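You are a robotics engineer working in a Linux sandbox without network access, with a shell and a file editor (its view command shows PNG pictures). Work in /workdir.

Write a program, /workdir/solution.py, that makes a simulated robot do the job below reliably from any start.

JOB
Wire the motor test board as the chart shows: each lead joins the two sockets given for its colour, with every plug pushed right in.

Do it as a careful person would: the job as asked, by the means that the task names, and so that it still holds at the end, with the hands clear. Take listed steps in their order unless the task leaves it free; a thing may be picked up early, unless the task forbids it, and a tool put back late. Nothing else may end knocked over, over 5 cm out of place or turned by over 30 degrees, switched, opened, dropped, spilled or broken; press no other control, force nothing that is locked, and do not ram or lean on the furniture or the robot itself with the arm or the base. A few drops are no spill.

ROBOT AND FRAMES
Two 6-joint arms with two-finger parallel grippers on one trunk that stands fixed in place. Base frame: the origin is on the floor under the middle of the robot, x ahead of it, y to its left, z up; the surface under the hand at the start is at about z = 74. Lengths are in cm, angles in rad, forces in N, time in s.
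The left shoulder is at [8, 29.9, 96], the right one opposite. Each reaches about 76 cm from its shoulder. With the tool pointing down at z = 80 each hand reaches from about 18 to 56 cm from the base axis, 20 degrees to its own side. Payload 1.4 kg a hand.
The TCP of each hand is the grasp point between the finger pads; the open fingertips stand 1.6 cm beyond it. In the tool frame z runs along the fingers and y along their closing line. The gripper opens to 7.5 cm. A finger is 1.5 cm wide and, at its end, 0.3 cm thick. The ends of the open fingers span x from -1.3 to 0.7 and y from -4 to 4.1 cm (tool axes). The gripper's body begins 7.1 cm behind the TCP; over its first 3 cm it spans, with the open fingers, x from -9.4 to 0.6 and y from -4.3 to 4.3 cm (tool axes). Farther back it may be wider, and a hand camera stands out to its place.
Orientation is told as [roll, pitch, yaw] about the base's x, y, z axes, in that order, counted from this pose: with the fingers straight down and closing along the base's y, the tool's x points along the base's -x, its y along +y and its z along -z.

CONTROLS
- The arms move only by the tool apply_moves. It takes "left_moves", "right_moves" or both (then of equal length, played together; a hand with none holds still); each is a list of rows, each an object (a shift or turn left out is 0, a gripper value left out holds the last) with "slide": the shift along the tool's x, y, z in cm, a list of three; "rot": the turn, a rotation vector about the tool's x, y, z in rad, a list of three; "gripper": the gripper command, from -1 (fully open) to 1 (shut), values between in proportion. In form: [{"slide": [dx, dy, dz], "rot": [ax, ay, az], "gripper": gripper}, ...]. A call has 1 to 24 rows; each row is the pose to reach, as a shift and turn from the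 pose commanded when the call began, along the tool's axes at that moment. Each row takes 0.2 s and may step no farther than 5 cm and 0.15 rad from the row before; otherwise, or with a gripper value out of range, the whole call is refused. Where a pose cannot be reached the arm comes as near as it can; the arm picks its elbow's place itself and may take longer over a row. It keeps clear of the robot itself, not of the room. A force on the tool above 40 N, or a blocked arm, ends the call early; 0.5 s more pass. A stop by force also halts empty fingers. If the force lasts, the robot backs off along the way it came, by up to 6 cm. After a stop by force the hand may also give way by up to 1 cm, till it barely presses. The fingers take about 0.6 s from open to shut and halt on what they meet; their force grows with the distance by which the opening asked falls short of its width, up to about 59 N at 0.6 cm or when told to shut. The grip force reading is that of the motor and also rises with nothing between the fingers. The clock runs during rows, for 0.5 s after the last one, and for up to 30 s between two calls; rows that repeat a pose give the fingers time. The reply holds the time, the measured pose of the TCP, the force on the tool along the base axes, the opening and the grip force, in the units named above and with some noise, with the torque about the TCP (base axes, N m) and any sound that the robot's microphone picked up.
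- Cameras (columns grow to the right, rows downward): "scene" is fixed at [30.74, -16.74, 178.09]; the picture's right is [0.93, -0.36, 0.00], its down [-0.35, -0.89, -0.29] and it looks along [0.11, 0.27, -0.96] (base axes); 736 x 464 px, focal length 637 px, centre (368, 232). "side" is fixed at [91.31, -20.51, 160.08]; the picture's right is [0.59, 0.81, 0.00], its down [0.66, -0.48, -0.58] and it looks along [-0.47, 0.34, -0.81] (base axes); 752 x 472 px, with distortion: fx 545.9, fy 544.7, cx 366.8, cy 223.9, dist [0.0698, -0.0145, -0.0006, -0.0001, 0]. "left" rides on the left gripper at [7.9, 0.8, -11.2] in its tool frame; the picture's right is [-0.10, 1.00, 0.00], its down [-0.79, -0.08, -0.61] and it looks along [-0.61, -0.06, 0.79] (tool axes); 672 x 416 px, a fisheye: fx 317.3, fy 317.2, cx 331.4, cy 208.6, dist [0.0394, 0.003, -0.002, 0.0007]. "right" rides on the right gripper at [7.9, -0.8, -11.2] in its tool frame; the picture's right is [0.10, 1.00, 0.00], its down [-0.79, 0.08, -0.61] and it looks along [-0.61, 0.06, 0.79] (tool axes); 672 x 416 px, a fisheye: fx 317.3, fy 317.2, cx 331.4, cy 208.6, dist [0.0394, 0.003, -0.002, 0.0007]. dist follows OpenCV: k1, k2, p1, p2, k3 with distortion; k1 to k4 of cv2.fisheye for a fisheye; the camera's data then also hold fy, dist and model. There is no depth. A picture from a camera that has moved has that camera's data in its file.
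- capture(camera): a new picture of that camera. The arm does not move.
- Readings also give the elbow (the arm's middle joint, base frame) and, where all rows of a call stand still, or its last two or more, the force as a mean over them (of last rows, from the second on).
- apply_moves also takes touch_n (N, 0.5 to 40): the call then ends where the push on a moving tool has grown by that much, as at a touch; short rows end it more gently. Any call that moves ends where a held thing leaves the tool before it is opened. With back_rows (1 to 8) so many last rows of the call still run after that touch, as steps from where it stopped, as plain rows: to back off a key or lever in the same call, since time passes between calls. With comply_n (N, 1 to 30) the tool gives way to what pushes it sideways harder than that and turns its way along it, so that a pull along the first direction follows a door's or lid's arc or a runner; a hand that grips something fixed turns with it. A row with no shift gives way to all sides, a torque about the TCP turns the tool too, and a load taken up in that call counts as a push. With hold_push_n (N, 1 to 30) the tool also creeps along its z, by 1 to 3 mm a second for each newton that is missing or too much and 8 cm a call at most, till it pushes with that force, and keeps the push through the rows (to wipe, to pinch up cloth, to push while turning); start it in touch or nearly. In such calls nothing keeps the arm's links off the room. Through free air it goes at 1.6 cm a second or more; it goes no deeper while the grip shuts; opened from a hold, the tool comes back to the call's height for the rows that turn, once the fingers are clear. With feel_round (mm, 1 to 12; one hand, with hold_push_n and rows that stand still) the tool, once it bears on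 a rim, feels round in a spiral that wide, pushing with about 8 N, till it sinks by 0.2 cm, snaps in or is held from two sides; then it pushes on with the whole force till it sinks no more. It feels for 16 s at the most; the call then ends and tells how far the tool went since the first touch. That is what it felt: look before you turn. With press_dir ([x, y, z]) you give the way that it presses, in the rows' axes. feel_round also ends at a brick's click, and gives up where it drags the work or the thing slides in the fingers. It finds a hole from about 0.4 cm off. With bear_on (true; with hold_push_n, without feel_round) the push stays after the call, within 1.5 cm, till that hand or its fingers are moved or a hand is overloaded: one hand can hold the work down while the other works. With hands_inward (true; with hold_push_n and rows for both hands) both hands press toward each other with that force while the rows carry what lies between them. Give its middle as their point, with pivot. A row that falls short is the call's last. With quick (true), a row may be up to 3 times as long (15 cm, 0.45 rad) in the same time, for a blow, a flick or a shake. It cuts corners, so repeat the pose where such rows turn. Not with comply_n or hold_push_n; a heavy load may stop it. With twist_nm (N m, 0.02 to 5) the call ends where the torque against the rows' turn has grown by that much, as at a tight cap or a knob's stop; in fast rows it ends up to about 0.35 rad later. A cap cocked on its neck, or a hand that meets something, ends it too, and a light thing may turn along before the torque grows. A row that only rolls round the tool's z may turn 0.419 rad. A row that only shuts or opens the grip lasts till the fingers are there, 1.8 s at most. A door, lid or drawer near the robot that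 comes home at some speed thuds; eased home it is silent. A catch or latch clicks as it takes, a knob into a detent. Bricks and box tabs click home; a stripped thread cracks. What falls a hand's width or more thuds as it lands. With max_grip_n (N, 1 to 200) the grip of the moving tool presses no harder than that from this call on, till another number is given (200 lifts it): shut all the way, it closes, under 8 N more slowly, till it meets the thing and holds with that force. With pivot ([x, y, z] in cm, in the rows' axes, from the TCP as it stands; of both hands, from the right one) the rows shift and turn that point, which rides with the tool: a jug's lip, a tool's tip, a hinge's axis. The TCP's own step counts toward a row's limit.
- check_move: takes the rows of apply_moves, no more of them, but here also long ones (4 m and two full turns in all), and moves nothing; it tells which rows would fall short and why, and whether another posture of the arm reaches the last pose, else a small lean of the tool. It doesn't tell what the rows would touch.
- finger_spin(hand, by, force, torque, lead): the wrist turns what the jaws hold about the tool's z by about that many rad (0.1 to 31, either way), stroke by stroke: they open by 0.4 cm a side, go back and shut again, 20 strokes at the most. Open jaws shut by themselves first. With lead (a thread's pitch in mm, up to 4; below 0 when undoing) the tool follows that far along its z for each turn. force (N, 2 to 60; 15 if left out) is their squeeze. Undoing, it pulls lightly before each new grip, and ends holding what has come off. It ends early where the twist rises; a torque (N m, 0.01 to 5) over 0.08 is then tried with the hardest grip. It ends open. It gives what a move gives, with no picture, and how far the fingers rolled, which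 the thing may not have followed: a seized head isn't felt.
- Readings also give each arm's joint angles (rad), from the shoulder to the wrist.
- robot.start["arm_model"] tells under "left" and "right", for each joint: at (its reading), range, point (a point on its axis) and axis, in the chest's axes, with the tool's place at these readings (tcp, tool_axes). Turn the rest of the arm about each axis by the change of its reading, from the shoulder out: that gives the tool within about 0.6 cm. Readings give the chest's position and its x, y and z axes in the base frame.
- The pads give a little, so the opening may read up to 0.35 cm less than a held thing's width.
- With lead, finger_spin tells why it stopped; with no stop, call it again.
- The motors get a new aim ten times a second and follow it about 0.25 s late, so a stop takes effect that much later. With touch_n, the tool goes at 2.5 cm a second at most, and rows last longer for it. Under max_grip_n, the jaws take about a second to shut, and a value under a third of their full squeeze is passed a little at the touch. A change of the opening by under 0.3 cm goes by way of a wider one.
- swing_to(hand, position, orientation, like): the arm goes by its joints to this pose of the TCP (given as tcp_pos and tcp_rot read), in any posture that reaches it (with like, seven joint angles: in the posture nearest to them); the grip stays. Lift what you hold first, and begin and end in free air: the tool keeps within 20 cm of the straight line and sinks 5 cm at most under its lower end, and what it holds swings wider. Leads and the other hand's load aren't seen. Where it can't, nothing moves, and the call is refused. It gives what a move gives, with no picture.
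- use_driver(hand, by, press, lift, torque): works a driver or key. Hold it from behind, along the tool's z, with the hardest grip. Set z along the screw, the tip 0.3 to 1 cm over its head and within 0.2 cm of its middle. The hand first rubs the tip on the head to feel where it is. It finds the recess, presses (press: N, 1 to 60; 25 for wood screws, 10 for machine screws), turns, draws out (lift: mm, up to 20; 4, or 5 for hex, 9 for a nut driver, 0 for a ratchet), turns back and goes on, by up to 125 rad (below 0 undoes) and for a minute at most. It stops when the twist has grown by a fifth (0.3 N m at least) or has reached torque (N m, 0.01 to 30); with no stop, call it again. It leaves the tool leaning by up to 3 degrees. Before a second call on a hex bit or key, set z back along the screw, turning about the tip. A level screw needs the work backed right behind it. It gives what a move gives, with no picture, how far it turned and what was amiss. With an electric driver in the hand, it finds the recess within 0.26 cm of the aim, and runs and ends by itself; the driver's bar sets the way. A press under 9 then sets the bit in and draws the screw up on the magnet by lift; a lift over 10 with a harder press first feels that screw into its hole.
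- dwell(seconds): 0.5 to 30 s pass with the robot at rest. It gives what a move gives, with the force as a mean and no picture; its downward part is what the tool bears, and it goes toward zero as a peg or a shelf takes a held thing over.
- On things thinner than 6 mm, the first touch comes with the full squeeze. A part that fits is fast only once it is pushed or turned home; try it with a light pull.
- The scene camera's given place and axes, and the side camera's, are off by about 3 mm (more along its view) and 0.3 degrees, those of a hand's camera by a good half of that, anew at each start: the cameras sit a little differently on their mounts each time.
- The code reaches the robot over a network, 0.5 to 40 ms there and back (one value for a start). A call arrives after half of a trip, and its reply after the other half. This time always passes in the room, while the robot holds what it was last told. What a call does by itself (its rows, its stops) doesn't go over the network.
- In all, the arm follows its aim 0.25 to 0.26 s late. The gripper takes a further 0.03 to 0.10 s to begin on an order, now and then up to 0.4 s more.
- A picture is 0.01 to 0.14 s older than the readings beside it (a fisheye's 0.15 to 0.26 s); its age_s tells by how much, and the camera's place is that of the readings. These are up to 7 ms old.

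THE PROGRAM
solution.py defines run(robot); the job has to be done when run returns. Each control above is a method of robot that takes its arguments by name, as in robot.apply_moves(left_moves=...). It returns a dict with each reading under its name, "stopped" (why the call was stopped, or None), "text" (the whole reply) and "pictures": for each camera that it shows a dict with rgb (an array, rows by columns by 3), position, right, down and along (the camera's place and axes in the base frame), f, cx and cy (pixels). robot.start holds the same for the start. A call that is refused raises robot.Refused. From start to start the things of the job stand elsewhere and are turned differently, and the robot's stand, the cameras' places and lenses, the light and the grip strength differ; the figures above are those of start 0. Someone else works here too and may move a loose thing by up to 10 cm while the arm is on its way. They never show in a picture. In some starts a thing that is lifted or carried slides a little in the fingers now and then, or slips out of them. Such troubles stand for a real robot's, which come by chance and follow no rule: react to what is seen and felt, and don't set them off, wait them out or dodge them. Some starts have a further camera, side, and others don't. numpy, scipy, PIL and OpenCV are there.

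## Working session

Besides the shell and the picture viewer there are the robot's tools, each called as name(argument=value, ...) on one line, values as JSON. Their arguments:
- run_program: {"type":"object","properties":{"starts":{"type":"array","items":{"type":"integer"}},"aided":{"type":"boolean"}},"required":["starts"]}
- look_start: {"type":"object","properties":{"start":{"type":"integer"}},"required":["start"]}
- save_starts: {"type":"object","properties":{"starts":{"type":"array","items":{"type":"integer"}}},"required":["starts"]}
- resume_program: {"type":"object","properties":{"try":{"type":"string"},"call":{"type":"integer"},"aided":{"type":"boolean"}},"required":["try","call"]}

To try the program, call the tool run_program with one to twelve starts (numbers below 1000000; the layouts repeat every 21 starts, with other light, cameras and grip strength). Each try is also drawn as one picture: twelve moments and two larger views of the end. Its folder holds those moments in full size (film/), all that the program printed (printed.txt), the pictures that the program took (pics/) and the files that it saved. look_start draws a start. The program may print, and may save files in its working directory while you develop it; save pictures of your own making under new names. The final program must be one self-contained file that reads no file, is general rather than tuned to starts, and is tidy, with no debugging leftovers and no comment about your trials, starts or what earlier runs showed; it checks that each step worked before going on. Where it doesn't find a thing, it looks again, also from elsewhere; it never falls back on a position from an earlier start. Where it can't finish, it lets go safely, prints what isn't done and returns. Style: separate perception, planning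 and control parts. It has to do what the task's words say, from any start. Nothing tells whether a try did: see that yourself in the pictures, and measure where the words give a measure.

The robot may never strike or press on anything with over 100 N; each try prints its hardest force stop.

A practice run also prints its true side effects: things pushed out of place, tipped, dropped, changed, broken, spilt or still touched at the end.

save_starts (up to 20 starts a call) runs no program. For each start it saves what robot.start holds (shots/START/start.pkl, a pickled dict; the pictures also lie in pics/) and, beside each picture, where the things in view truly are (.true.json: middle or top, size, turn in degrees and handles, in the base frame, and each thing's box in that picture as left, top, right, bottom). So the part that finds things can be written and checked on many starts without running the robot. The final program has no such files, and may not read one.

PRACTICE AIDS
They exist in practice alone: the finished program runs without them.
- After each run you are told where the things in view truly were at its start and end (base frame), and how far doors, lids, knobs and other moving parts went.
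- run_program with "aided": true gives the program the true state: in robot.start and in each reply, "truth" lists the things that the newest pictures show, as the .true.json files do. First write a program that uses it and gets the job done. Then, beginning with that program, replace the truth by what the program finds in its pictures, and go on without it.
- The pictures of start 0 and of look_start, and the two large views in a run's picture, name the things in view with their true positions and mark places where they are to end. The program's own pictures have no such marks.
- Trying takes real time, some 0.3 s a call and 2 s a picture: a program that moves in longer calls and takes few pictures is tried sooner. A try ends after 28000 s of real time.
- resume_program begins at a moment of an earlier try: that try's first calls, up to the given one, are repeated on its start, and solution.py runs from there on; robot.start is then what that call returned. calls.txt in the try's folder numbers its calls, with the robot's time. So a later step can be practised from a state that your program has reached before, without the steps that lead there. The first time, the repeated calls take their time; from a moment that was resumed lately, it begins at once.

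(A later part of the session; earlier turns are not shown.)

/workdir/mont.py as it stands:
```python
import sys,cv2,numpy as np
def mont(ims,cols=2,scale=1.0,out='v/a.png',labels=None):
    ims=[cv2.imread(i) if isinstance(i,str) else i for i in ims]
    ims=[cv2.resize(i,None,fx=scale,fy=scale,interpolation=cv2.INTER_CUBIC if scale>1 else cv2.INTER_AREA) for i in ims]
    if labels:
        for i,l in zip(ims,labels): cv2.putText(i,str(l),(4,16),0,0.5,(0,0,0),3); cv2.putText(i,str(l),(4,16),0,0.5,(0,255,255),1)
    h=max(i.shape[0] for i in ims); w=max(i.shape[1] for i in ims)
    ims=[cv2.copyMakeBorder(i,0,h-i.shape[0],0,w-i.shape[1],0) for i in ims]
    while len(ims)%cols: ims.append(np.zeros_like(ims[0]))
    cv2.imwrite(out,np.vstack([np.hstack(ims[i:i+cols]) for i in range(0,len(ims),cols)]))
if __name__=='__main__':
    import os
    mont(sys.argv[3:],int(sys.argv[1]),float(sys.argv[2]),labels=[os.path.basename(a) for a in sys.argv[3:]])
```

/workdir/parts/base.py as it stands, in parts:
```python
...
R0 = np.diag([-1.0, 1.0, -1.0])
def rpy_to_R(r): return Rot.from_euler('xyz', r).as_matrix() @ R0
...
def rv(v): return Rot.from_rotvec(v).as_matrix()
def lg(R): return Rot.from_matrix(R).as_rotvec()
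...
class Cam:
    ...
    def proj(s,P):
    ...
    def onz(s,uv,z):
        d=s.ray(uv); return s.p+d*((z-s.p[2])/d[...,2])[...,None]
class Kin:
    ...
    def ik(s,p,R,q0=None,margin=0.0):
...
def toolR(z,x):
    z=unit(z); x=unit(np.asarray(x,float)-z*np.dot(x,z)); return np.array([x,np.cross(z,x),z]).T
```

View /workdir/v/a.png

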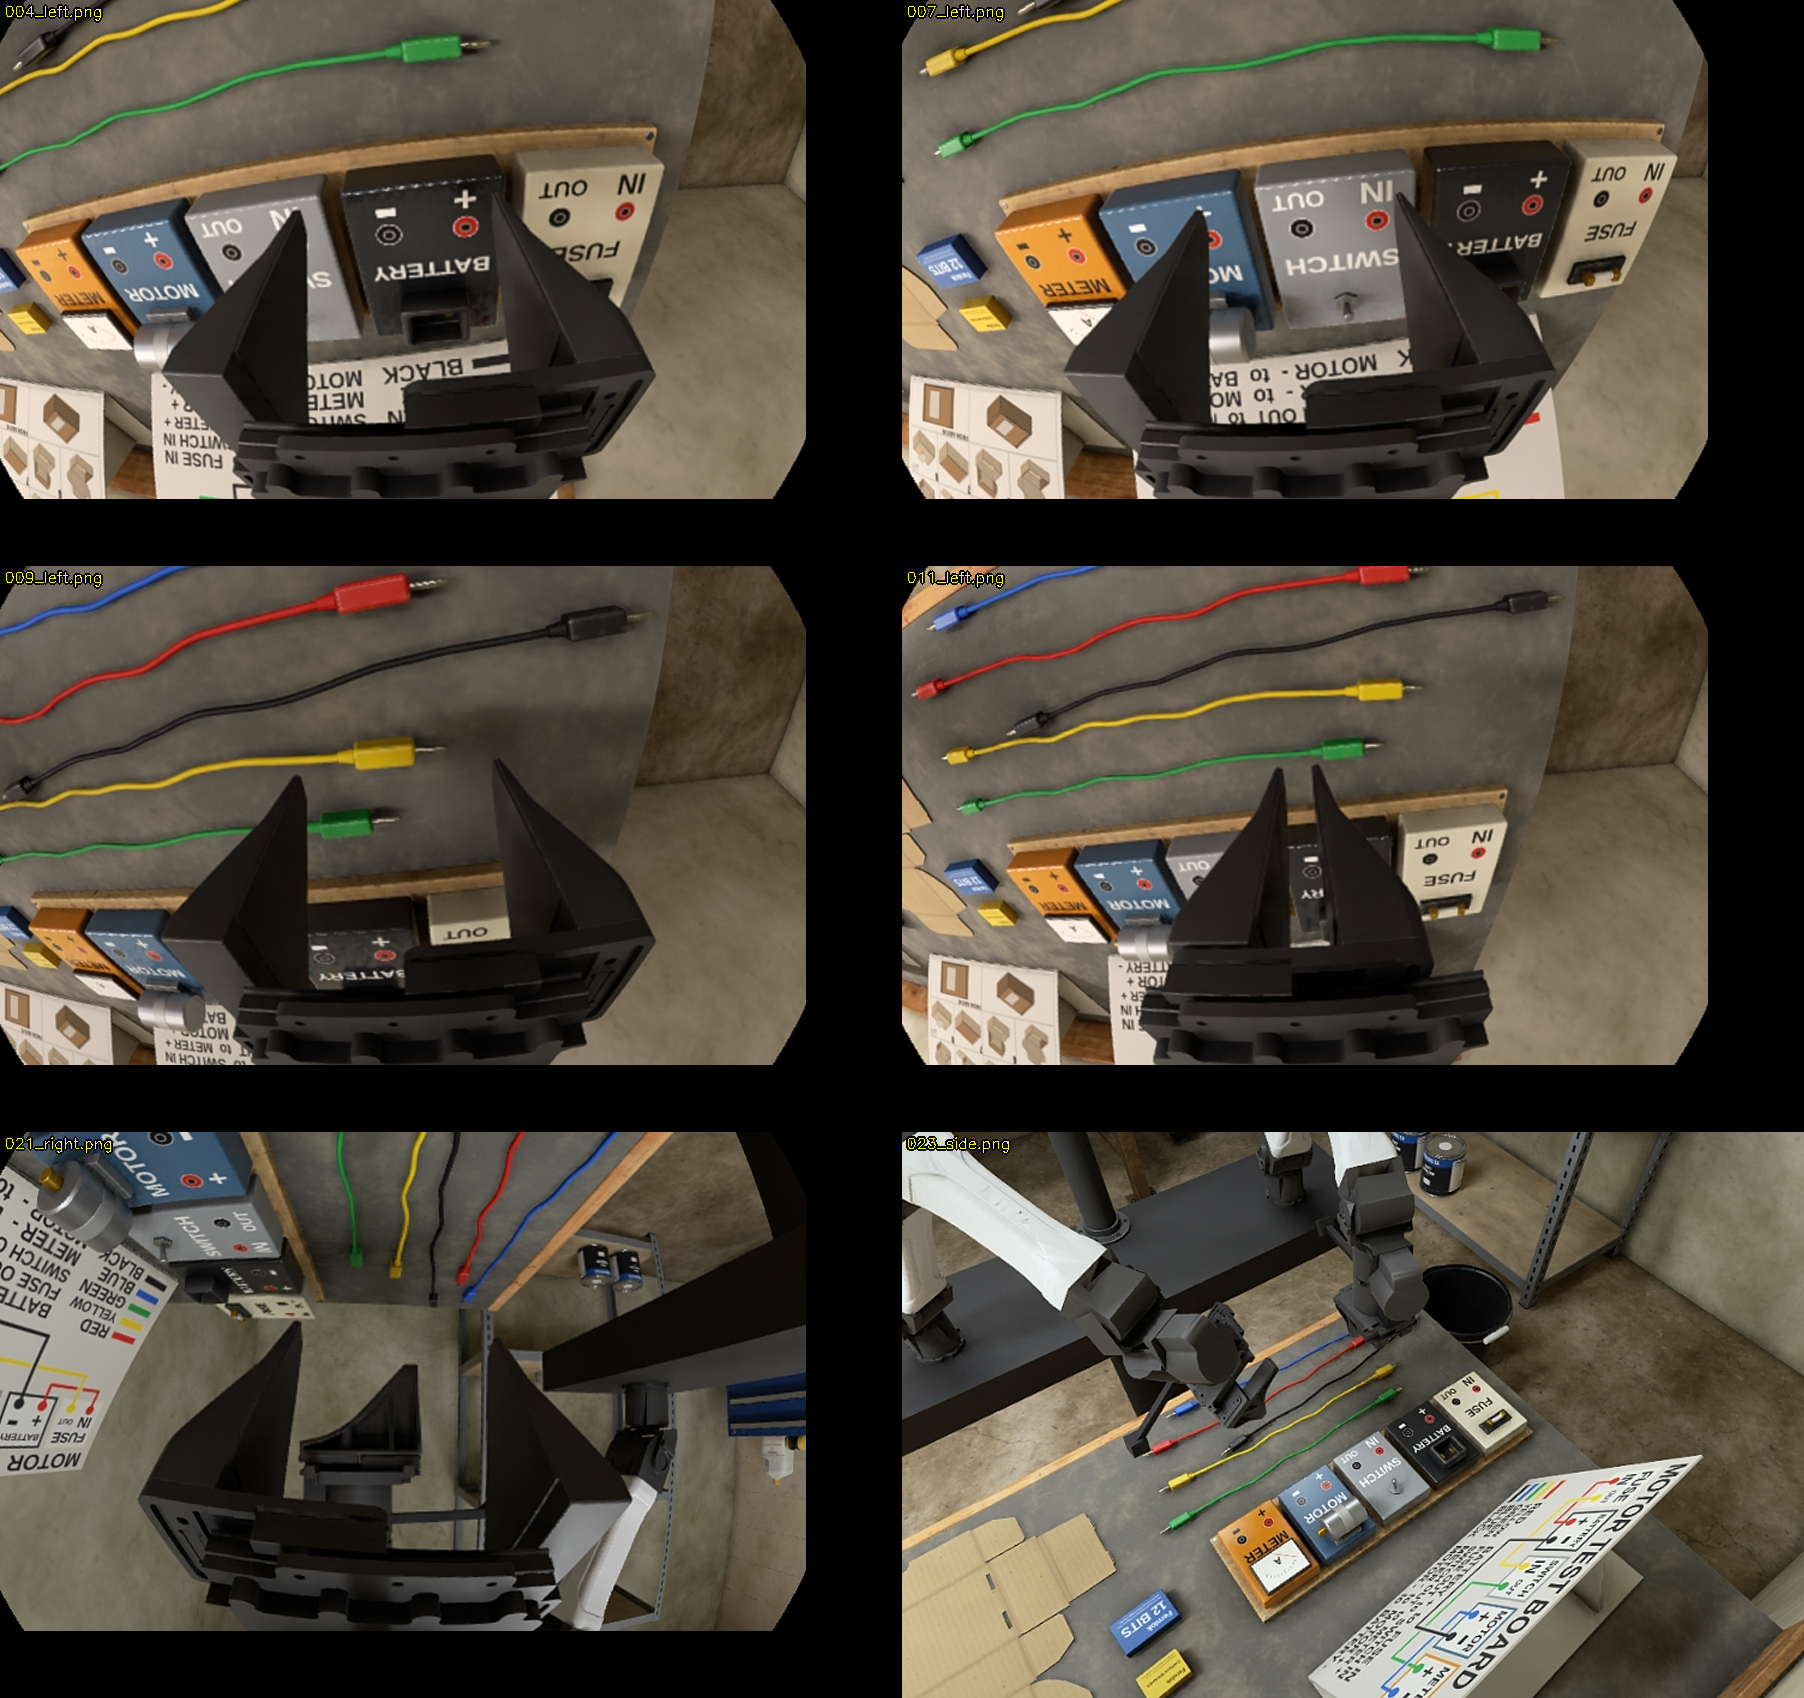

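```bash
cd /workdir; cat > m1.py <<'E'
exec(open('parts/base.py').read())
from mont import mont
d=pickle.load(open('shots/0/start.pkl','rb'))
A=Cam(d['pictures']['scene']); B=Cam(d['pictures']['side'])
a=np.array([[394.5,101.5],[404,121],[415,148.5],[425.5,170],[437,198],[447,220],[460,249],[471,272.5],[485,303.5],[496,328]])
def ortho(c,z,x0,x1,y0,y1,res):
    X,Y=np.meshgrid(np.arange(x1,x0,-res),np.arange(y1,y0,-res),indexing='ij')
    uv=c.proj(np.stack([X,Y,np.full_like(X,z)],-1)).astype(np.float32)
    return cv2.remap(c.rgb,uv[...,0],uv[...,1],cv2.INTER_CUBIC)
best=[]
for z in np.arange(76,80,0.1):
    o1=ortho(A,z,50,58,-12,34,0.05).astype(float).mean(2); o2=ortho(B,z,50,58,-12,34,0.05).astype(float).mean(2)
    o1-=cv2.GaussianBlur(o1,(0,0),10); o2-=cv2.GaussianBlur(o2,(0,0),10)
    r=cv2.matchTemplate(o1.astype(np.float32),o2[20:-20,20:-20].astype(np.float32),cv2.TM_CCOEFF_NORMED)
    _,m,_,l=cv2.minMaxLoc(r); print(round(z,1),round(m,2),(np.array(l)-20)*0.05,end=' | ')
z=78
mont([ortho(c,z,46,68,-16,38,0.04)[...,::-1] for c in (A,B)],1)
print(A.onz(a,z))
E
python3 m1.py
```

```text
76.0 0.17 [0.1 0. ] | 76.1 0.16 [0.1  0.05] | 76.2 0.16 [0.1  0.15] | 76.3 0.16 [0.1  0.25] | 76.4 0.17 [ 0.1 -1. ] | 76.5 0.2 [ 0.1 -1. ] | 76.6 0.23 [ 0.1 -1. ] | 76.7 0.26 [ 0.05 -1.  ] | 76.8 0.29 [ 0.05 -1.  ] | 76.9 0.31 [ 0.05 -1.  ] | 77.0 0.36 [ 0.05 -1.  ] | 77.1 0.45 [ 0.05 -1.  ] | 77.2 0.59 [ 0. -1.] | 77.3 0.73 [ 0. -1.] | 77.4 0.81 [ 0. -1.] | 77.5 0.81 [ 0.   -0.95] | 77.6 0.8 [-0.05 -0.9 ] | 77.7 0.8 [-0.05 -0.8 ] | 77.8 0.8 [-0.05 -0.75] | 77.9 0.79 [-0.05 -0.7 ] | 78.0 0.79 [-0.1 -0.6] | 78.1 0.79 [-0.1  -0.55] | 78.2 0.78 [-0.1  -0.45] | 78.3 0.77 [-0.1 -0.4] | 78.4 0.76 [-0.15 -0.35] | 78.5 0.76 [-0.15 -0.25] | 78.6 0.76 [-0.15 -0.2 ] | 78.7 0.75 [-0.15 -0.1 ]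 | 78.8 0.74 [-0.2  -0.05] | 78.9 0.73 [-0.2  0. ] | 79.0 0.73 [-0.2  0.1] | 79.1 0.71 [-0.2   0.15] | 79.2 0.71 [-0.25  0.25] | 79.3 0.71 [-0.25  0.3 ] | 79.4 0.7 [-0.25  0.4 ] | 79.5 0.7 [-0.25  0.45] | 79.6 0.69 [-0.3  0.5] | 79.7 0.69 [-0.3  0.6] | 79.8 0.68 [-0.3   0.65] | 79.9 0.67 [-0.3   0.75] | [[ 54.934  32.505  78.   ]
 [ 55.055  28.404  78.   ]
 [ 54.838  22.904  78.   ]
 [ 54.973  18.593  78.   ]
 [ 54.806  13.246  78.   ]
 [ 54.826   9.088  78.   ]
 [ 54.824   3.753  78.   ]
 [ 54.893  -0.491  78.   ]
 [ 54.905  -5.918  78.   ]
 [ 54.906 -10.093  78.   ]]
```

View /workdir/v/a.png

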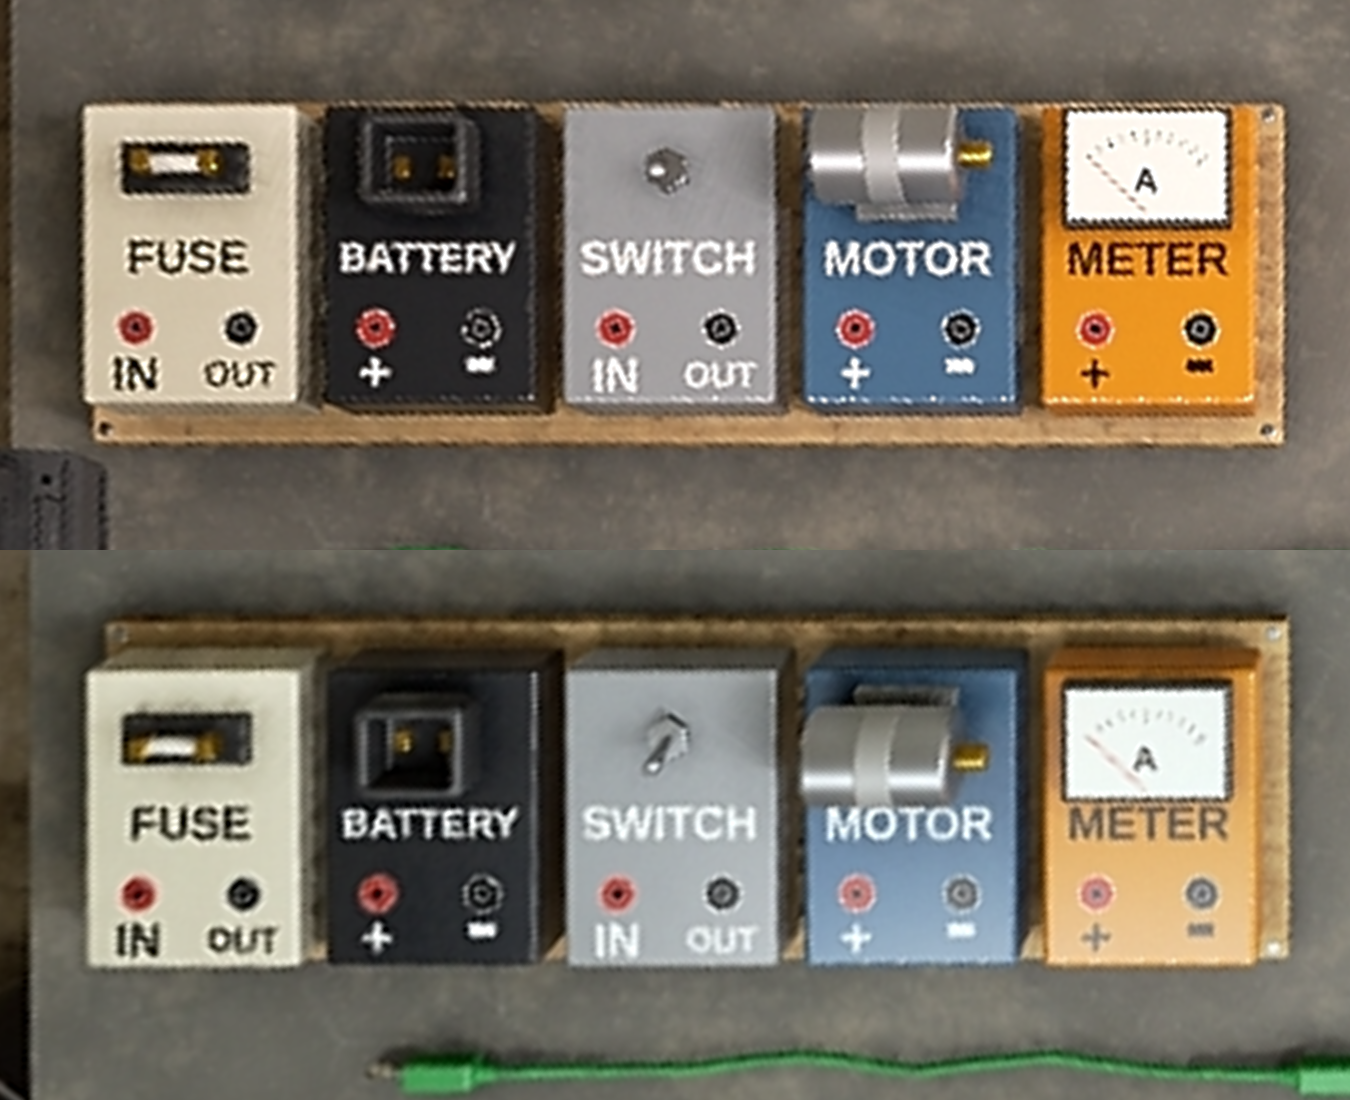

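```bash
cd /workdir; cat > dev.py <<'E'
exec(open('parts/base.py').read())
import copy, json, glob
from mont import mont
ZT=78.2; RES=0.04
TX0,TX1,TY0,TY1=-4.0,6.0,-25.0,25.0
SOCK=np.array([[0,(2-k)*9.6+s*2.1,0] for k in range(5) for s in (1,-1)])
def b2w(B,P): # B=(x,y,yaw,z)
    return np.asarray(P,float)@rv([0,0,B[2]]).T+[B[0],B[1],B[3]]
def grid(res=RES):
    X,Y=np.meshgrid(np.arange(TX1,TX0,-res),np.arange(TY1,TY0,-res),indexing='ij')
    return np.stack([X,Y,0*X],-1)
G=grid()
def rect(c,B,G=G):
    uv=c.proj(b2w(B,G)).astype(np.float32)
    return cv2.remap(c.rgb,uv[...,0],uv[...,1],cv2.INTER_CUBIC)
def feat(im,s=12):
    g=np.log(im.astype(np.float32)+25); return g-cv2.GaussianBlur(g,(0,0),s)
def px(p): return np.array([(TY1-p[1])/RES,(TX1-p[0])/RES])
PATCH=[(s[0],s[1],1.0,1.0) for s in SOCK]+[(-1.8,s[1],0.85,1.5) for s in SOCK]+[(2.8,(2-k)*9.6+d,0.9,1.3) for k in range(5) for d in (2.2,0,-2.2)]
def match(c,B,T,rad):
    O=feat(cv2.copyMakeBorder(rect(c,B,GG),0,0,0,0,0)); out=[]
    r=int(rad/RES)
    for (x,y,hx,hy) in PATCH:
        u,v=np.round(px((x,y))).astype(int); a,b=int(hy/RES),int(hx/RES)
        t=T[v-b:v+b+1,u-a:u+a+1]; w=O[v-b-r+PAD:v+b+1+r+PAD,u-a-r+PAD:u+a+1+r+PAD]
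        m=cv2.matchTemplate(w,t,cv2.TM_CCOEFF_NORMED); _,s,_,l=cv2.minMaxLoc(m)
        if not(0<l[0]<2*r and 0<l[1]<2*r): continue
        f=lambda a,b,c:0.5*(a-c)/(a-2*b+c-1e-9)
        du=l[0]-r+f(*m[l[1],l[0]-1:l[0]+2]); dv=l[1]-r+f(*m[l[1]-1:l[1]+2,l[0]])
        out.append(([x,y,0],c.proj(b2w(B,[x-dv*RES,y-du*RES,0])),s))
    return out
PAD=90
_X,_Y=np.meshgrid(TX1+PAD*RES-RES*np.arange(G.shape[0]+2*PAD),TY1+PAD*RES-RES*np.arange(G.shape[1]+2*PAD),indexing='ij'); GG=np.stack([_X,_Y,0*_X],-1)
def moved(c,x):
    d=copy.copy(c); d.p=c.p+x[:3]; d.R=rv(x[3:])@c.R; return d
def coarse(c,B,T,rad=3.4,angs=(0,)):
    best=None
    for a in angs:
        B2=np.array(B)+[0,0,a,0]
        O=cv2.resize(feat(rect(c,B2,GG),20),None,fx=.25,fy=.25,interpolation=cv2.INTER_AREA); t=cv2.resize(T[50:225],None,fx=.25,fy=.25,interpolation=cv2.INTER_AREA)
        m=cv2.matchTemplate(O,t,cv2.TM_CCOEFF_NORMED); _,s,_,l=cv2.minMaxLoc(m)
        if best is None or s>best[0]: best=(s,a,-(l[1]*4-50-PAD)*RES,-(l[0]*4-PAD)*RES)
    s,a,dx,dy=best; B2=np.array(B)+[0,0,a,0]; B2[:2]=b2w(B2,[dx,dy,0])[:2]
    return B2,s
def fitcam(c,B,T,rads=(3.0,1.0,0.5,0.3),thr=0.6):
    c0=c; x=np.zeros(6); n=0; rms=9
    rng=np.random.default_rng(0)
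    for it,rad in enumerate(rads):
        M=[m for m in match(c,B,T,rad) if m[2]>thr]
        if len(M)<5: return None,0,9
        P=b2w(B,[m[0] for m in M]); U=np.array([m[1] for m in M])
        if it==0:
            D=c.onz(U,B[3])-P; k=np.argmax([(np.linalg.norm(D-d,axis=1)<0.8).sum() for d in D]); ok=np.linalg.norm(D-D[k],axis=1)<1.0
            P,U=P[ok],U[ok]
        w=(1,1)[0]
        f=lambda x:np.r_[(moved(c0,x).proj(P)-U).ravel(),x[:3]*(0.5 if it==0 else .02),x[3:]*(10 if it==0 else .5)]
        x=least_squares(f,x,loss='soft_l1' if it<2 else 'cauchy',f_scale=0.5).x; c=moved(c0,x)
        e=np.linalg.norm(c.proj(P)-U,axis=1); n=(e<1).sum(); rms=np.sqrt(np.mean(e[e<1]**2)) if n else 9
    return c,n,rms
def fitboard(c,B,T,free_z=False):
    for rad in (1.0,0.4):
        M=[m for m in match(c,B,T,rad) if m[2]>0.6]
        if len(M)<8: return None,0
        P=np.array([m[0] for m in M]); U=np.array([m[1] for m in M])
        f=lambda b:(c.proj(b2w(np.r_[b[:3],b[3] if free_z else ZT],P))-U).ravel()
        B=least_squares(f,B,loss='cauchy',f_scale=0.5).x
    return B,len(M)
def loadT(): return feat(cv2.imread('/workdir/tmpl.png')[...,::-1])
def findboard(c,T):
    best=None
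    for a in np.radians(np.arange(-10,10.1,2)):
        X,Y=np.meshgrid(np.arange(70,34,-.16),np.arange(50,-50,-.16),indexing='ij')
        O=feat(rect(c,(0,0,a,ZT),np.stack([X,Y,0*X],-1)),3); t=cv2.resize(T[50:225],None,fx=.25,fy=.25,interpolation=cv2.INTER_AREA)
        m=cv2.matchTemplate(O,t,cv2.TM_CCOEFF_NORMED); _,s,_,l=cv2.minMaxLoc(m)
        if best is None or s>best[0]:
            p=b2w((0,0,a,ZT),[70-l[1]*.16-(TX1-50*RES),50-l[0]*.16-TY1,0]); best=(s,np.array([p[0],p[1],a,ZT]))
    return best
E
cat > m2.py <<'E'
from dev import *
d=pickle.load(open('shots/0/start.pkl','rb'))
c=Cam(d['pictures']['scene']); B=np.array([54.84,11.13,0,ZT])
t=rect(c,B); T=feat(t); acc=[]
for s in range(40):
    d=pickle.load(open(f'shots/{s}/start.pkl','rb')); row=[]
    for n in ('scene','side'):
        if n not in d['pictures']: continue
        c=Cam(d['pictures'][n]); sc,B=findboard(c,T); B2,k=fitboard(c,B,T)
        if B2 is None: row.append('fail %.2f'%sc); continue
        B3,k=fitboard(c,B2,T,True)
        row.append(f'{sc:.2f} {k} {B2[:2]} {np.degrees(B2[2]):.1f} z {B3[3]:.2f}')
        if k>=33:
            c2,n,rms=fitcam(c,B2,T,(0.5,0.3,0.3)); acc.append(rect(c2,B2))
    print(s,' | '.join(row))
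t=np.median(acc,0).astype(np.uint8); cv2.imwrite('tmpl.png',t[...,::-1]); print(len(acc))
E
python3 m2.py
```

```text
0 0.98 35 [54.84 11.13] 0.0 z 78.20 | 0.72 35 [54.366 11.043] 0.1 z 78.03
1 0.61 35 [48.863  0.544] 0.2 z 78.63 | 0.53 21 [49.466  0.876] 0.3 z 78.27
2 0.42 34 [54.786  0.326] 0.4 z 78.97 | 0.63 35 [54.081  1.064] 0.3 z 78.00
3 0.74 35 [54.547 -3.279] 0.3 z 78.23 | 0.77 35 [53.985 -3.27 ] -0.0 z 78.24
4 0.64 34 [49.401  6.673] -0.2 z 77.97 | 0.66 32 [49.291  6.078] 0.2 z 77.91
5 0.58 34 [54.899  1.437] -0.0 z 78.67 | 0.65 35 [54.794  1.142] 0.1 z 78.20
6 0.55 27 [49.474 -3.058] 0.1 z 78.09 | 0.48 23 [49.999 -2.436] 0.3 z 78.82
7 0.50 35 [48.883  6.518] 0.5 z 78.85 | 0.56 33 [48.953  6.413] 0.3 z 78.64
8 0.58 33 [44.655  5.834] 0.1 z 77.77 | 0.57 30 [44.024  6.293] -0.0 z 78.38
9 0.51 26 [49.688  2.245] 0.2 z 78.43 | 0.72 35 [49.209  1.395] 0.1 z 78.39
10 0.49 33 [54.676 11.037] -0.0 z 78.41 | 0.78 35 [54.347 10.881] 0.1 z 78.12
11 0.47 33 [44.494 12.026] -0.2 z 77.70 | 0.78 33 [44.006 11.564] 0.1 z 78.13
12 0.62 34 [44.32  11.464] 0.2 z 78.54 | 0.59 25 [44.822 12.022] 0.2 z 78.91
13 0.58 22 [44.178 -3.445] 0.1 z 78.74 | 0.42 18 [44.044 -3.083] 0.1 z 78.13
14 0.57 34 [54.346 -3.822] -0.1 z 78.73 | 0.65 35 [54.402 -3.527] 0.0 z 78.07
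15 0.66 35 [54.123 -8.569] -0.2 z 78.62 | 0.53 31 [54.724 -8.389] 0.1 z 77.92
16 0.40 27 [49.366 11.762] 0.2 z 78.07 | 0.66 31 [49.269 11.623] 0.2 z 78.27
17 0.57 35 [54.303  1.96 ] 0.2 z 77.98 | 0.74 34 [53.919  1.105] 0.1 z 78.19
18 0.44 29 [49.543  5.515] -0.2 z 77.42 | 0.49 24 [50.055  6.157] -0.0 z 78.45
19 fail 0.20 | 0.49 27 [49.368  0.771] 0.0 z 77.68
20 0.54 35 [44.762 10.966] 0.1 z 78.93 | 0.32 23 [44.701 12.037] 0.0 z 77.95
21 0.42 23 [54.633 11.538] 0.1 z 78.53 | 0.50 21 [54.647 10.904] 0.2 z 78.61
22 0.53 34 [50.049  1.895] 0.3 z 77.95 | 0.58 35 [49.332  1.236] 0.0 z 78.63
23 0.48 32 [54.273  1.476] -0.1 z 78.07 | 0.53 29 [54.345  1.581] 0.1 z 78.26
24 0.41 27 [54.525 -4.103] 0.3 z 78.64 | 0.79 34 [54.874 -3.54 ] -0.2 z 78.22
25 0.57 34 [49.437  6.765] 0.1 z 78.21 | 0.62 33 [49.447  6.739] 0.2 z 78.55
26 0.48 29 [54.254  1.572] -0.1 z 78.48 | 0.66 34 [54.295  1.885] 0.2 z 78.50
27 0.65 35 [49.762 -4.019] 0.3 z 77.73 | 0.34 23 [49.429 -3.443] 0.2 z 77.83
28 0.62 33 [49.27   6.318] 0.2 z 78.27 | 0.56 14 [50.029  6.627] -0.1 z 78.45
29 0.52 33 [45.229  5.578] -0.1 z 77.56 | 0.60 35 [44.946  6.14 ] 0.2 z 78.80
30 0.62 33 [49.419  1.506] -0.1 z 78.41 | 0.66 32 [49.975  1.565] 0.0 z 78.15
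31 0.59 30 [54.332 11.292] 0.2 z 77.89 | 0.43 27 [54.432 11.666] 0.1 z 78.45
32 0.57 35 [44.895 11.724] 0.2 z 78.03 | 0.47 15 [44.539 11.752] 0.0 z 78.27
33 0.48 24 [44.514 11.095] 0.2 z 78.58 | 0.65 31 [44.241 11.52 ] 0.1 z 78.38
34 0.65 35 [44.323 -3.282] 0.2 z 78.14 | 0.44 16 [44.187 -3.504] 0.3 z 78.45
35 0.61 35 [53.899 -4.315] 0.4 z 77.78 | 0.65 35 [54.137 -3.838] 0.2 z 78.49
36 0.24 29 [54.758 -9.452] 0.0 z 79.43 | 0.70 31 [54.209 -8.423] 0.0 z 78.08
37 0.25 12 [48.331 11.61 ] -0.2 z 77.90 | 0.66 34 [48.67  11.221] 0.4 z 78.42
38 0.56 35 [54.609  1.047] 0.3 z 77.78 | 0.65 26 [54.13   1.208] 0.2 z 78.03
39 0.45 27 [49.478  6.81 ] 0.4 z 78.48 | 0.69 31 [49.232  6.629] 0.2 z 78.40
42
```

```bash
cd /workdir; cat > m3.py <<'E'
from dev import *
T=loadT()
L=pickle.load(open('runs/004_start0/log.pkl','rb')); B=np.array([54.5,11.5,0,ZT]); ims=[]
for i,(n,kw,r) in enumerate(L):
    if n!='capture': last=r; continue
    h=kw['camera']; c=Cam(r['pictures'][h]); c2,k,rms=fitcam(c,B,T)
    if c2 is None: print(i,h,'fail'); continue
    s=f'{i+1} {h} n={k} rms={rms:.2f} dcam={c2.p-c.p} drot={np.degrees(lg(c2.R@c.R.T))}'
    if h in('left','right'):
        p=np.array(last[h+'_tcp_pos']); s+=f' tcp={p} dtcp={c2.p+c2.R@c.R.T@(p-c.p)-p}'
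    print(s); ims.append(rect(c2,B)[...,::-1])
mont([cv2.imread('tmpl.png')]+ims[:5],1)
E
python3 m3.py
```

```text
2 left n=26 rms=0.10 dcam=[-0.211  0.443 -0.261] drot=[-0.042 -1.998 -2.139] tcp=[43.9  19.83 89.94] dtcp=[0.138 0.133 0.022]
4 left n=29 rms=0.10 dcam=[-0.194  0.345 -0.254] drot=[-0.032 -1.838 -2.392] tcp=[50.21 20.1  83.82] dtcp=[0.128 0.004 0.003]
6 left n=31 rms=0.11 dcam=[-0.02   0.249 -0.174] drot=[-0.28  -2.473 -2.357] tcp=[49.81 10.16 84.11] dtcp=[ 0.417 -0.14   0.182]
8 left n=19 rms=0.18 dcam=[-0.147  0.557 -0.219] drot=[ 0.077 -1.837 -2.229] tcp=[40.09 25.81 80.15] dtcp=[0.175 0.258 0.039]
10 left n=25 rms=0.14 dcam=[-0.227  0.384 -0.336] drot=[ 0.04  -1.982 -2.17 ] tcp=[39.86 20.03 87.93] dtcp=[ 0.119  0.087 -0.059]
12 right n=29 rms=0.08 dcam=[0.31  0.424 0.158] drot=[ 0.542  0.864 -2.1  ] tcp=[ 41.98 -19.92  91.88] dtcp=[0.166 0.244 0.046]
14 right n=32 rms=0.08 dcam=[-0.068 -0.059 -0.131] drot=[-0.918  3.469 -2.138] tcp=[49.49 -8.36 87.57] dtcp=[-0.696 -0.542 -0.645]
16 right n=10 rms=0.07 dcam=[-0.081 -0.309  0.009] drot=[-0.153  1.336 -2.335] tcp=[ 40.44 -10.59  90.35] dtcp=[-0.041 -0.281  0.022]
18 right n=21 rms=0.16 dcam=[-0.313 -0.261 -0.119] drot=[-0.38   2.723 -1.069] tcp=[42.02 -0.12 90.11] dtcp=[-0.164 -0.263 -0.176]
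19 scene n=22 rms=0.06 dcam=[-0.384  0.349 -0.007] drot=[ 0.009 -0.024  0.006]
20 side n=35 rms=0.06 dcam=[0.411 0.288 0.011] drot=[ 0.02   0.201 -0.134]
```

View /workdir/v/a.png

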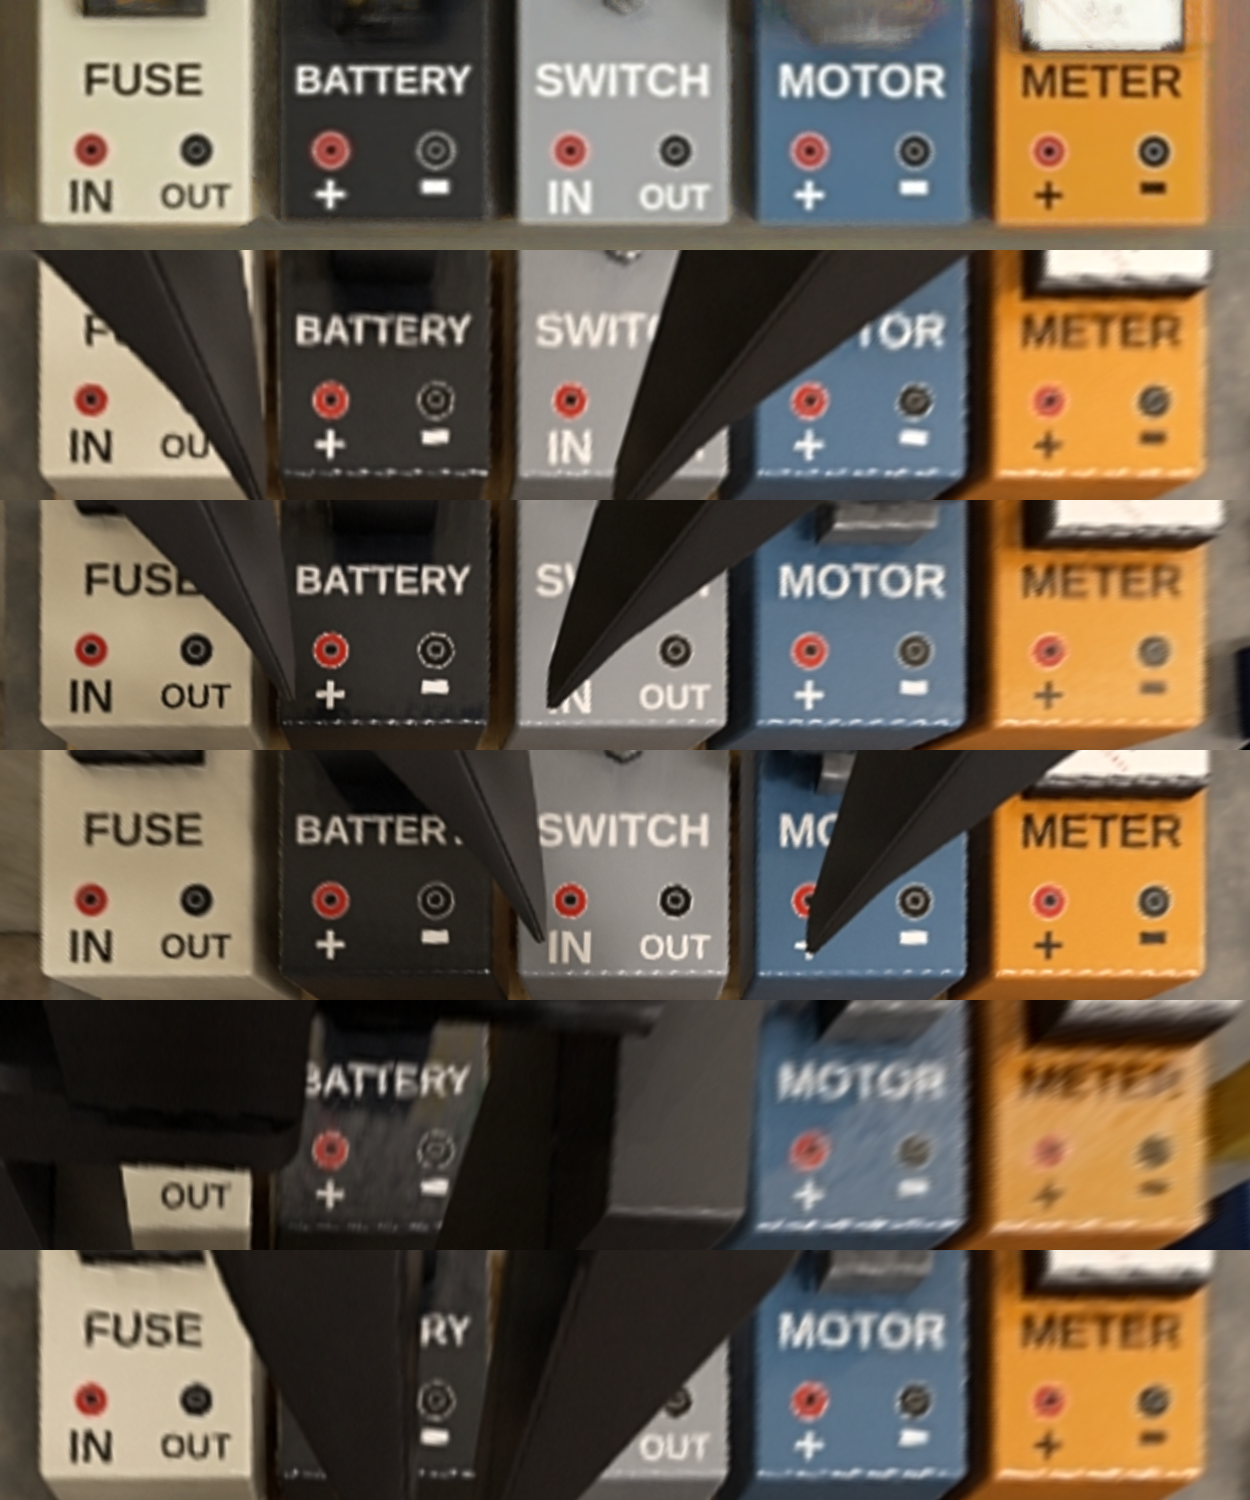

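```bash
cd /workdir; cat > m4.py <<'E'
from dev import *
T=loadT()
L=pickle.load(open('runs/004_start0/log.pkl','rb')); B=np.array([54.5,11.5,0,ZT])
def plane(c,o,u,v,ur,vr,res,step=1.0):
    U,V=np.meshgrid(np.arange(*ur,res),np.arange(*vr,res))
    uv=c.proj(o+U[...,None]*u+V[...,None]*v).astype(np.float32)
    im=cv2.remap(c.rgb,uv[...,0],uv[...,1],cv2.INTER_CUBIC)[...,::-1].copy()
    return im
def gridl(im,ur,vr,res):
    for a in range(int(np.ceil(ur[0])),int(ur[1])+1):
        for b in range(int(np.ceil(vr[0])),int(vr[1])+1):
            cv2.circle(im,(int((a-ur[0])/res),int((b-vr[0])/res)),3 if a==0 or b==0 else 1,(0,255,255) if a or b else (0,0,255),-1)
    return im
cl=Cam(L[9][2]['pictures']['left']); cl2,_,_=fitcam(cl,B,T); last=L[8][2]
p=np.array(last['left_tcp_pos']); R=rpy_to_R(last['left_tcp_rot']); D=cl2.R@cl.R.T; p=cl2.p+D@(p-cl.p); R=D@R
c=Cam(L[17][2]['pictures']['right']); c,_,_=fitcam(c,B,T)
c.rgb=(255*(c.rgb/255.)**0.55).astype(np.uint8)
a=gridl(plane(c,p-R[:,1]*0.8,R[:,0],R[:,2],(-12,10),(-14,4),0.03),(-12,10),(-14,4),0.03)
c=Cam(L[7][2]['pictures']['left']); c,_,_=fitcam(c,B,T)
b=[gridl(plane(c,np.array(o),np.array([0,1,0]),np.array([1,0,0]),(-4,4),(-1.5,1.5),0.0125),(-4,4),(-1.5,1.5),0.0125) for o in ([41.3,25.6,74.6],[33.6,26.2,74.6])]
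mont([a,np.vstack(b)],2)
E
python3 m4.py
```

```text
(no output)
```

View /workdir/v/a.png

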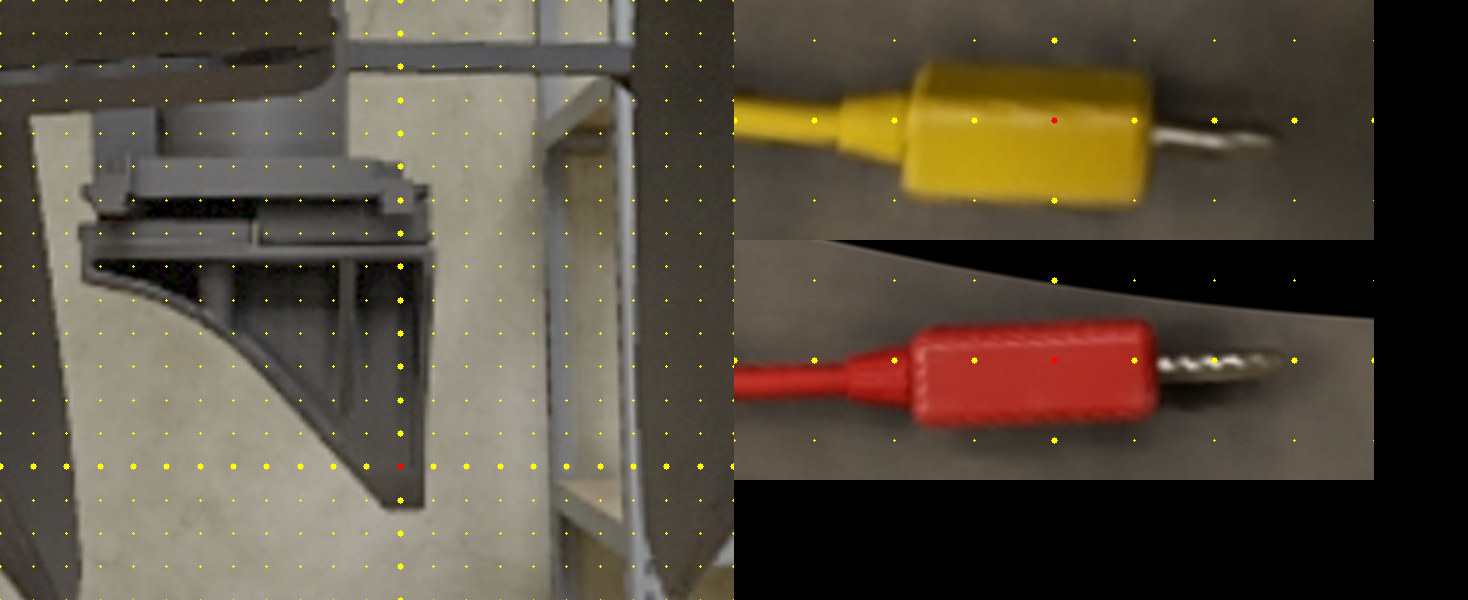

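```bash
cd /workdir; python3 -c "
import pickle
L=pickle.load(open('runs/004_start0/log.pkl','rb'))
for i in (12,14): print(len(L[i][1]['right_moves']),L[i][2]['text'], [k for k in L[i][2]])
print(L[13][2].keys(), L[13][2]['truth'][:2])
"; cat runs/004_start0/calls.txt | tr '\n' ';'
```

```text
8 time: 13.6
left_tcp_pos: [39.85, 20.04, 87.93]
left_tcp_rot: [-0.005, 0.004, -0.005]
left_force: [-0.5, -0.5, -0.4]
left_wrist_torque: [-0.01, 0.0, 0.01]
left_opening: 1.1
left_gripper_force: 0.0
left_joint angles: [0.253, 0.529, 0.0, 1.557, 1.058, 1.564, 0.248]
left_elbow: [20.87, 26.42, 118.64]
right_tcp_pos: [49.49, -8.36, 87.57]
right_tcp_rot: [0.031, -0.059, 0.0]
right_force: [-4.1, -2.7, -1.0]
right_wrist_torque: [0.13, -0.25, 0.0]
right_opening: 7.48
right_gripper_force: 0.1
right_joint angles: [0.422, 1.169, 0.0, 0.424, 1.482, 1.567, 0.421]
right_elbow: [30.11, -18.88, 106.46]
right hand out of reach, approached as far as the arm can: row 5 (row 5: joint 4 at its end (1 is at the shoulder); short by 1.9 cm and 0.0 rad)
right joints allow a turn about the tool's z of: [1.571, -0.175]
chest position: [0.0, -0.01, 95.98]
chest axes: [[1.0, 0.0, 0.0], [0.0, 1.0, 0.0], [0.0, 0.0, 1.0]] ['stopped', 'text', 'time', 'left_tcp_pos', 'left_tcp_rot', 'left_force', 'left_wrist_torque', 'left_opening', 'left_gripper_force', 'left_joint angles', 'left_elbow', 'right_tcp_pos', 'right_tcp_rot', 'right_force', 'right_wrist_torque', 'right_opening', 'right_gripper_force', 'right_joint angles', 'right_elbow', 'right hand out of reach, approached as far as the arm can', "right joints allow a turn about the tool's z of", 'chest position', 'chest axes', 'truth', 'pictures']
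16 time: 17.3
left_tcp_pos: [39.85, 20.04, 87.94]
left_tcp_rot: [-0.005, 0.004, -0.003]
left_force: [0.8, 0.1, 0.3]
left_mean force: [0.98, -0.02, 0.08]
left_wrist_torque: [-0.02, -0.06, -0.05]
left_opening: 1.1
left_gripper_force: 0.0
left_joint angles: [0.253, 0.529, 0.0, 1.559, 1.058, 1.564, 0.248]
left_elbow: [20.87, 26.42, 118.64]
right_tcp_pos: [40.44, -10.59, 90.35]
right_tcp_rot: [0.063, 0.035, 1.565]
right_force: [2.7, 1.1, -0.6]
right_mean force: [2.72, 1.54, 0.26]
right_wrist_torque: [0.01, -0.03, -0.02]
right_opening: 7.48
right_gripper_force: 0.2
right_joint angles: [0.602, 0.675, 0.0, 1.232, 1.306, 1.564, -0.962]
right_elbow: [21.6, -19.48, 116.64]
right joints allow a turn about the tool's z of: [3.142, -1.047]
chest position: [0.0, -0.01, 95.98]
chest axes: [[1.0, 0.0, 0.0], [0.0, 1.0, 0.0], [0.0, 0.0, 1.0]] ['stopped', 'text', 'time', 'left_tcp_pos', 'left_tcp_rot', 'left_force', 'left_mean force', 'left_wrist_torque', 'left_opening', 'left_gripper_force', 'left_joint angles', 'left_elbow', 'right_tcp_pos', 'right_tcp_rot', 'right_force', 'right_mean force', 'right_wrist_torque', 'right_opening', 'right_gripper_force', 'right_joint angles', 'right_elbow', "right joints allow a turn about the tool's z of", 'chest position', 'chest axes', 'truth', 'pictures']
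dict_keys(['stopped', 'text', 'taken', 'truth', 'pictures']) [{'name': 'blue test lead', 'centre': [30.0, 13.4, 74.3], 'corners': [[28.7, -3.1, 74.6], [28.7, -3.1, 74.6], [31.2, 29.8, 74.6], [31.2, 29.8, 74.6]], 'top_z': 74.6}, {'name': 'blue plug', 'centre': [31.4, 32.3, 74.6], 'size': [1.2, 1.2, 5.4], 'yaw': -92.0, 'tilt': 90, 'foot_top_z': [74.0, 75.2]}]
1 2.0 s apply_moves;2 2.0 s capture;3 3.5 s apply_moves;4 3.5 s capture;5 5.2 s apply_moves;6 5.2 s capture;7 7.6 s apply_moves;8 7.6 s capture;9 9.3 s apply_moves;10 9.3 s capture;11 12.0 s apply_moves;12 12.1 s capture;13 13.6 s apply_moves;14 13.6 s capture;15 17.3 s apply_moves;16 17.3 s capture;17 19.6 s apply_moves;18 19.6 s capture;19 19.7 s capture;20 19.7 s capture;
```

```bash
cd /workdir; cat > devbot.py <<'E'
import sys; sys.path.insert(0,'/workdir')
from dev import *
LOG=[]
UP=np.array([0,0,1.])
class Bot:
    def __init__(s,robot,B,start=0):
        s.r=robot; s.last=robot.start; s.T=loadT(); s.B=B
        am=pickle.load(open(f'/workdir/shots/{start}/start.pkl','rb'))['arm_model']
        s.kin={h:Kin(am[h]) for h in am}
        s.corr={h:(np.zeros(3),np.eye(3)) for h in am}
    def raw(s,h): return np.array(s.last[h+'_tcp_pos']), rpy_to_R(s.last[h+'_tcp_rot'])
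    def pose(s,h):
        p,R=s.raw(h); dp,D=s.corr[h]; return p+dp,D@R
    def call(s,name,**kw):
        t=time.time(); r=getattr(s.r,name)(**kw)
        if 'left_tcp_pos' in r: s.last=r
        LOG.append((name,kw,r))
        extra=[l for l in r['text'].split('\n') if not l.startswith(('left_','right_','time','chest','left joints a','right joints a','taken'))]
        print(len(LOG),name,'dt %.1f'%(time.time()-t),'t',r.get('time'),r.get('stopped') or '',extra or '')
        return r
    def goto(s,h,p,R=None,grip=None,step=3.0,astep=0.12,hold=1,**kw):
        if R is None: R=s.pose(h)[1]
        q,e=s.kin[h].ik(p-s.corr[h][0],s.corr[h][1].T@R,s.last[h+'_joint angles'])
        if e>0.05: print('   UNREACHABLE',p,q,e)
        for _ in range(5):
            p0,Rc=s.pose(h); d=Rc.T@(p-p0); w=lg(Rc.T@R)
            n=max(1,int(np.ceil(max(np.linalg.norm(d)/step,np.linalg.norm(w)/astep))))
            m=min(n,24-hold)
            rows=[dict(slide=list(map(float,d*(i+1)/n)),rot=list(map(float,w*(i+1)/n))) for i in range(m)]
            if grip is not None:
                for r in rows: r['gripper']=grip
            rows+= [rows[-1]]*hold
            r=s.call('apply_moves',**{h+'_moves':rows},**kw)
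            if m==n or r['stopped']: break
        p0,Rc=s.pose(h); print('   at',p0,'err',p0-p,np.degrees(lg(Rc@R.T)),'F',s.last[h+'_force'],'open',s.last[h+'_opening'],'q',s.last[h+'_joint angles'])
    def grip(s,h,g,n=4,**kw):
        s.call('apply_moves',**{h+'_moves':[dict(gripper=g)]*n},**kw); print('   open',s.last[h+'_opening'],s.last[h+'_gripper_force'])
    def cap(s,c):
        r=s.call('capture',camera=c); s.truth=r.get('truth'); return Cam(r['pictures'][c])
    def plugs(s,col=''):
        for t in s.last.get('truth',[]):
            if t['name'].endswith('plug') and t['name'].startswith(col): print('   truth',t['name'],t['centre'],t['yaw'],t['tilt'],t['foot_top_z'])
    def fix(s,h):
        c=s.cap(h); p,R=s.raw(h); dp,D=s.corr[h]
        c1=copy.copy(c); c1.p=p+dp+D@(c.p-p); c1.R=D@c.R
        c2,k,rms=fitcam(c1,s.B,s.T,rads=(2.0,1.0,.5,.3))
        if c2 is None or k<7: print('   no fix'); return c1
        D=c2.R@c.R.T; dp=c2.p+D@(p-c.p)-p; s.corr[h]=(dp,D)
        print('   fix',h,k,round(rms,2),dp,np.degrees(lg(D))); return c2
    def save(s): pickle.dump(LOG,open('log.pkl','wb'))
def opening(w): return float(1-2*w/7.5)
def plugR(a,up,tilt):
    t=np.radians(tilt); return toolR(a*np.sin(t)-up*np.cos(t),a*np.cos(t)+up*np.sin(t))
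E
cat > solution.py <<'E'
import sys; sys.path.insert(0,'/workdir')
from devbot import *
def run(robot):
    b=Bot(robot,np.array([54.5,11.5,0,ZT]))
    try:
        a=np.array([0,1.,0]); c=np.array([45.5,22.4,74.6]); R=plugR(a,UP,30); p=c-0.6*a+1.1*UP
        b.goto('right',np.array([35,-15,92.]),R0)
        b.goto('left',p+8*UP,R,grip=opening(3.0)); b.fix('left')
        b.goto('left',p+2*UP,R); b.fix('left')
        b.goto('left',p,R,step=1); b.fix('left'); b.cap('side')
        b.grip('left',1.0); b.cap('left'); b.plugs('green')
        b.goto('left',p+8*UP,R); b.cap('left'); b.plugs('green')
        f=np.array([1.,0,0]); Ri=plugR(-UP,-f,30)
        s=b2w(b.B,SOCK[5]); tip=R.T@(c+3.1*a-p); print('tip',tip)
        b.goto('left',s+5*UP-Ri@tip+[-6,6,0],Ri); b.fix('left'); b.plugs('green')
        b.goto('left',s+4*UP-Ri@tip,Ri); b.fix('left'); b.plugs('green'); b.cap('side'); b.cap('scene')
    finally: b.save()
E
```

```text
(no output)
```

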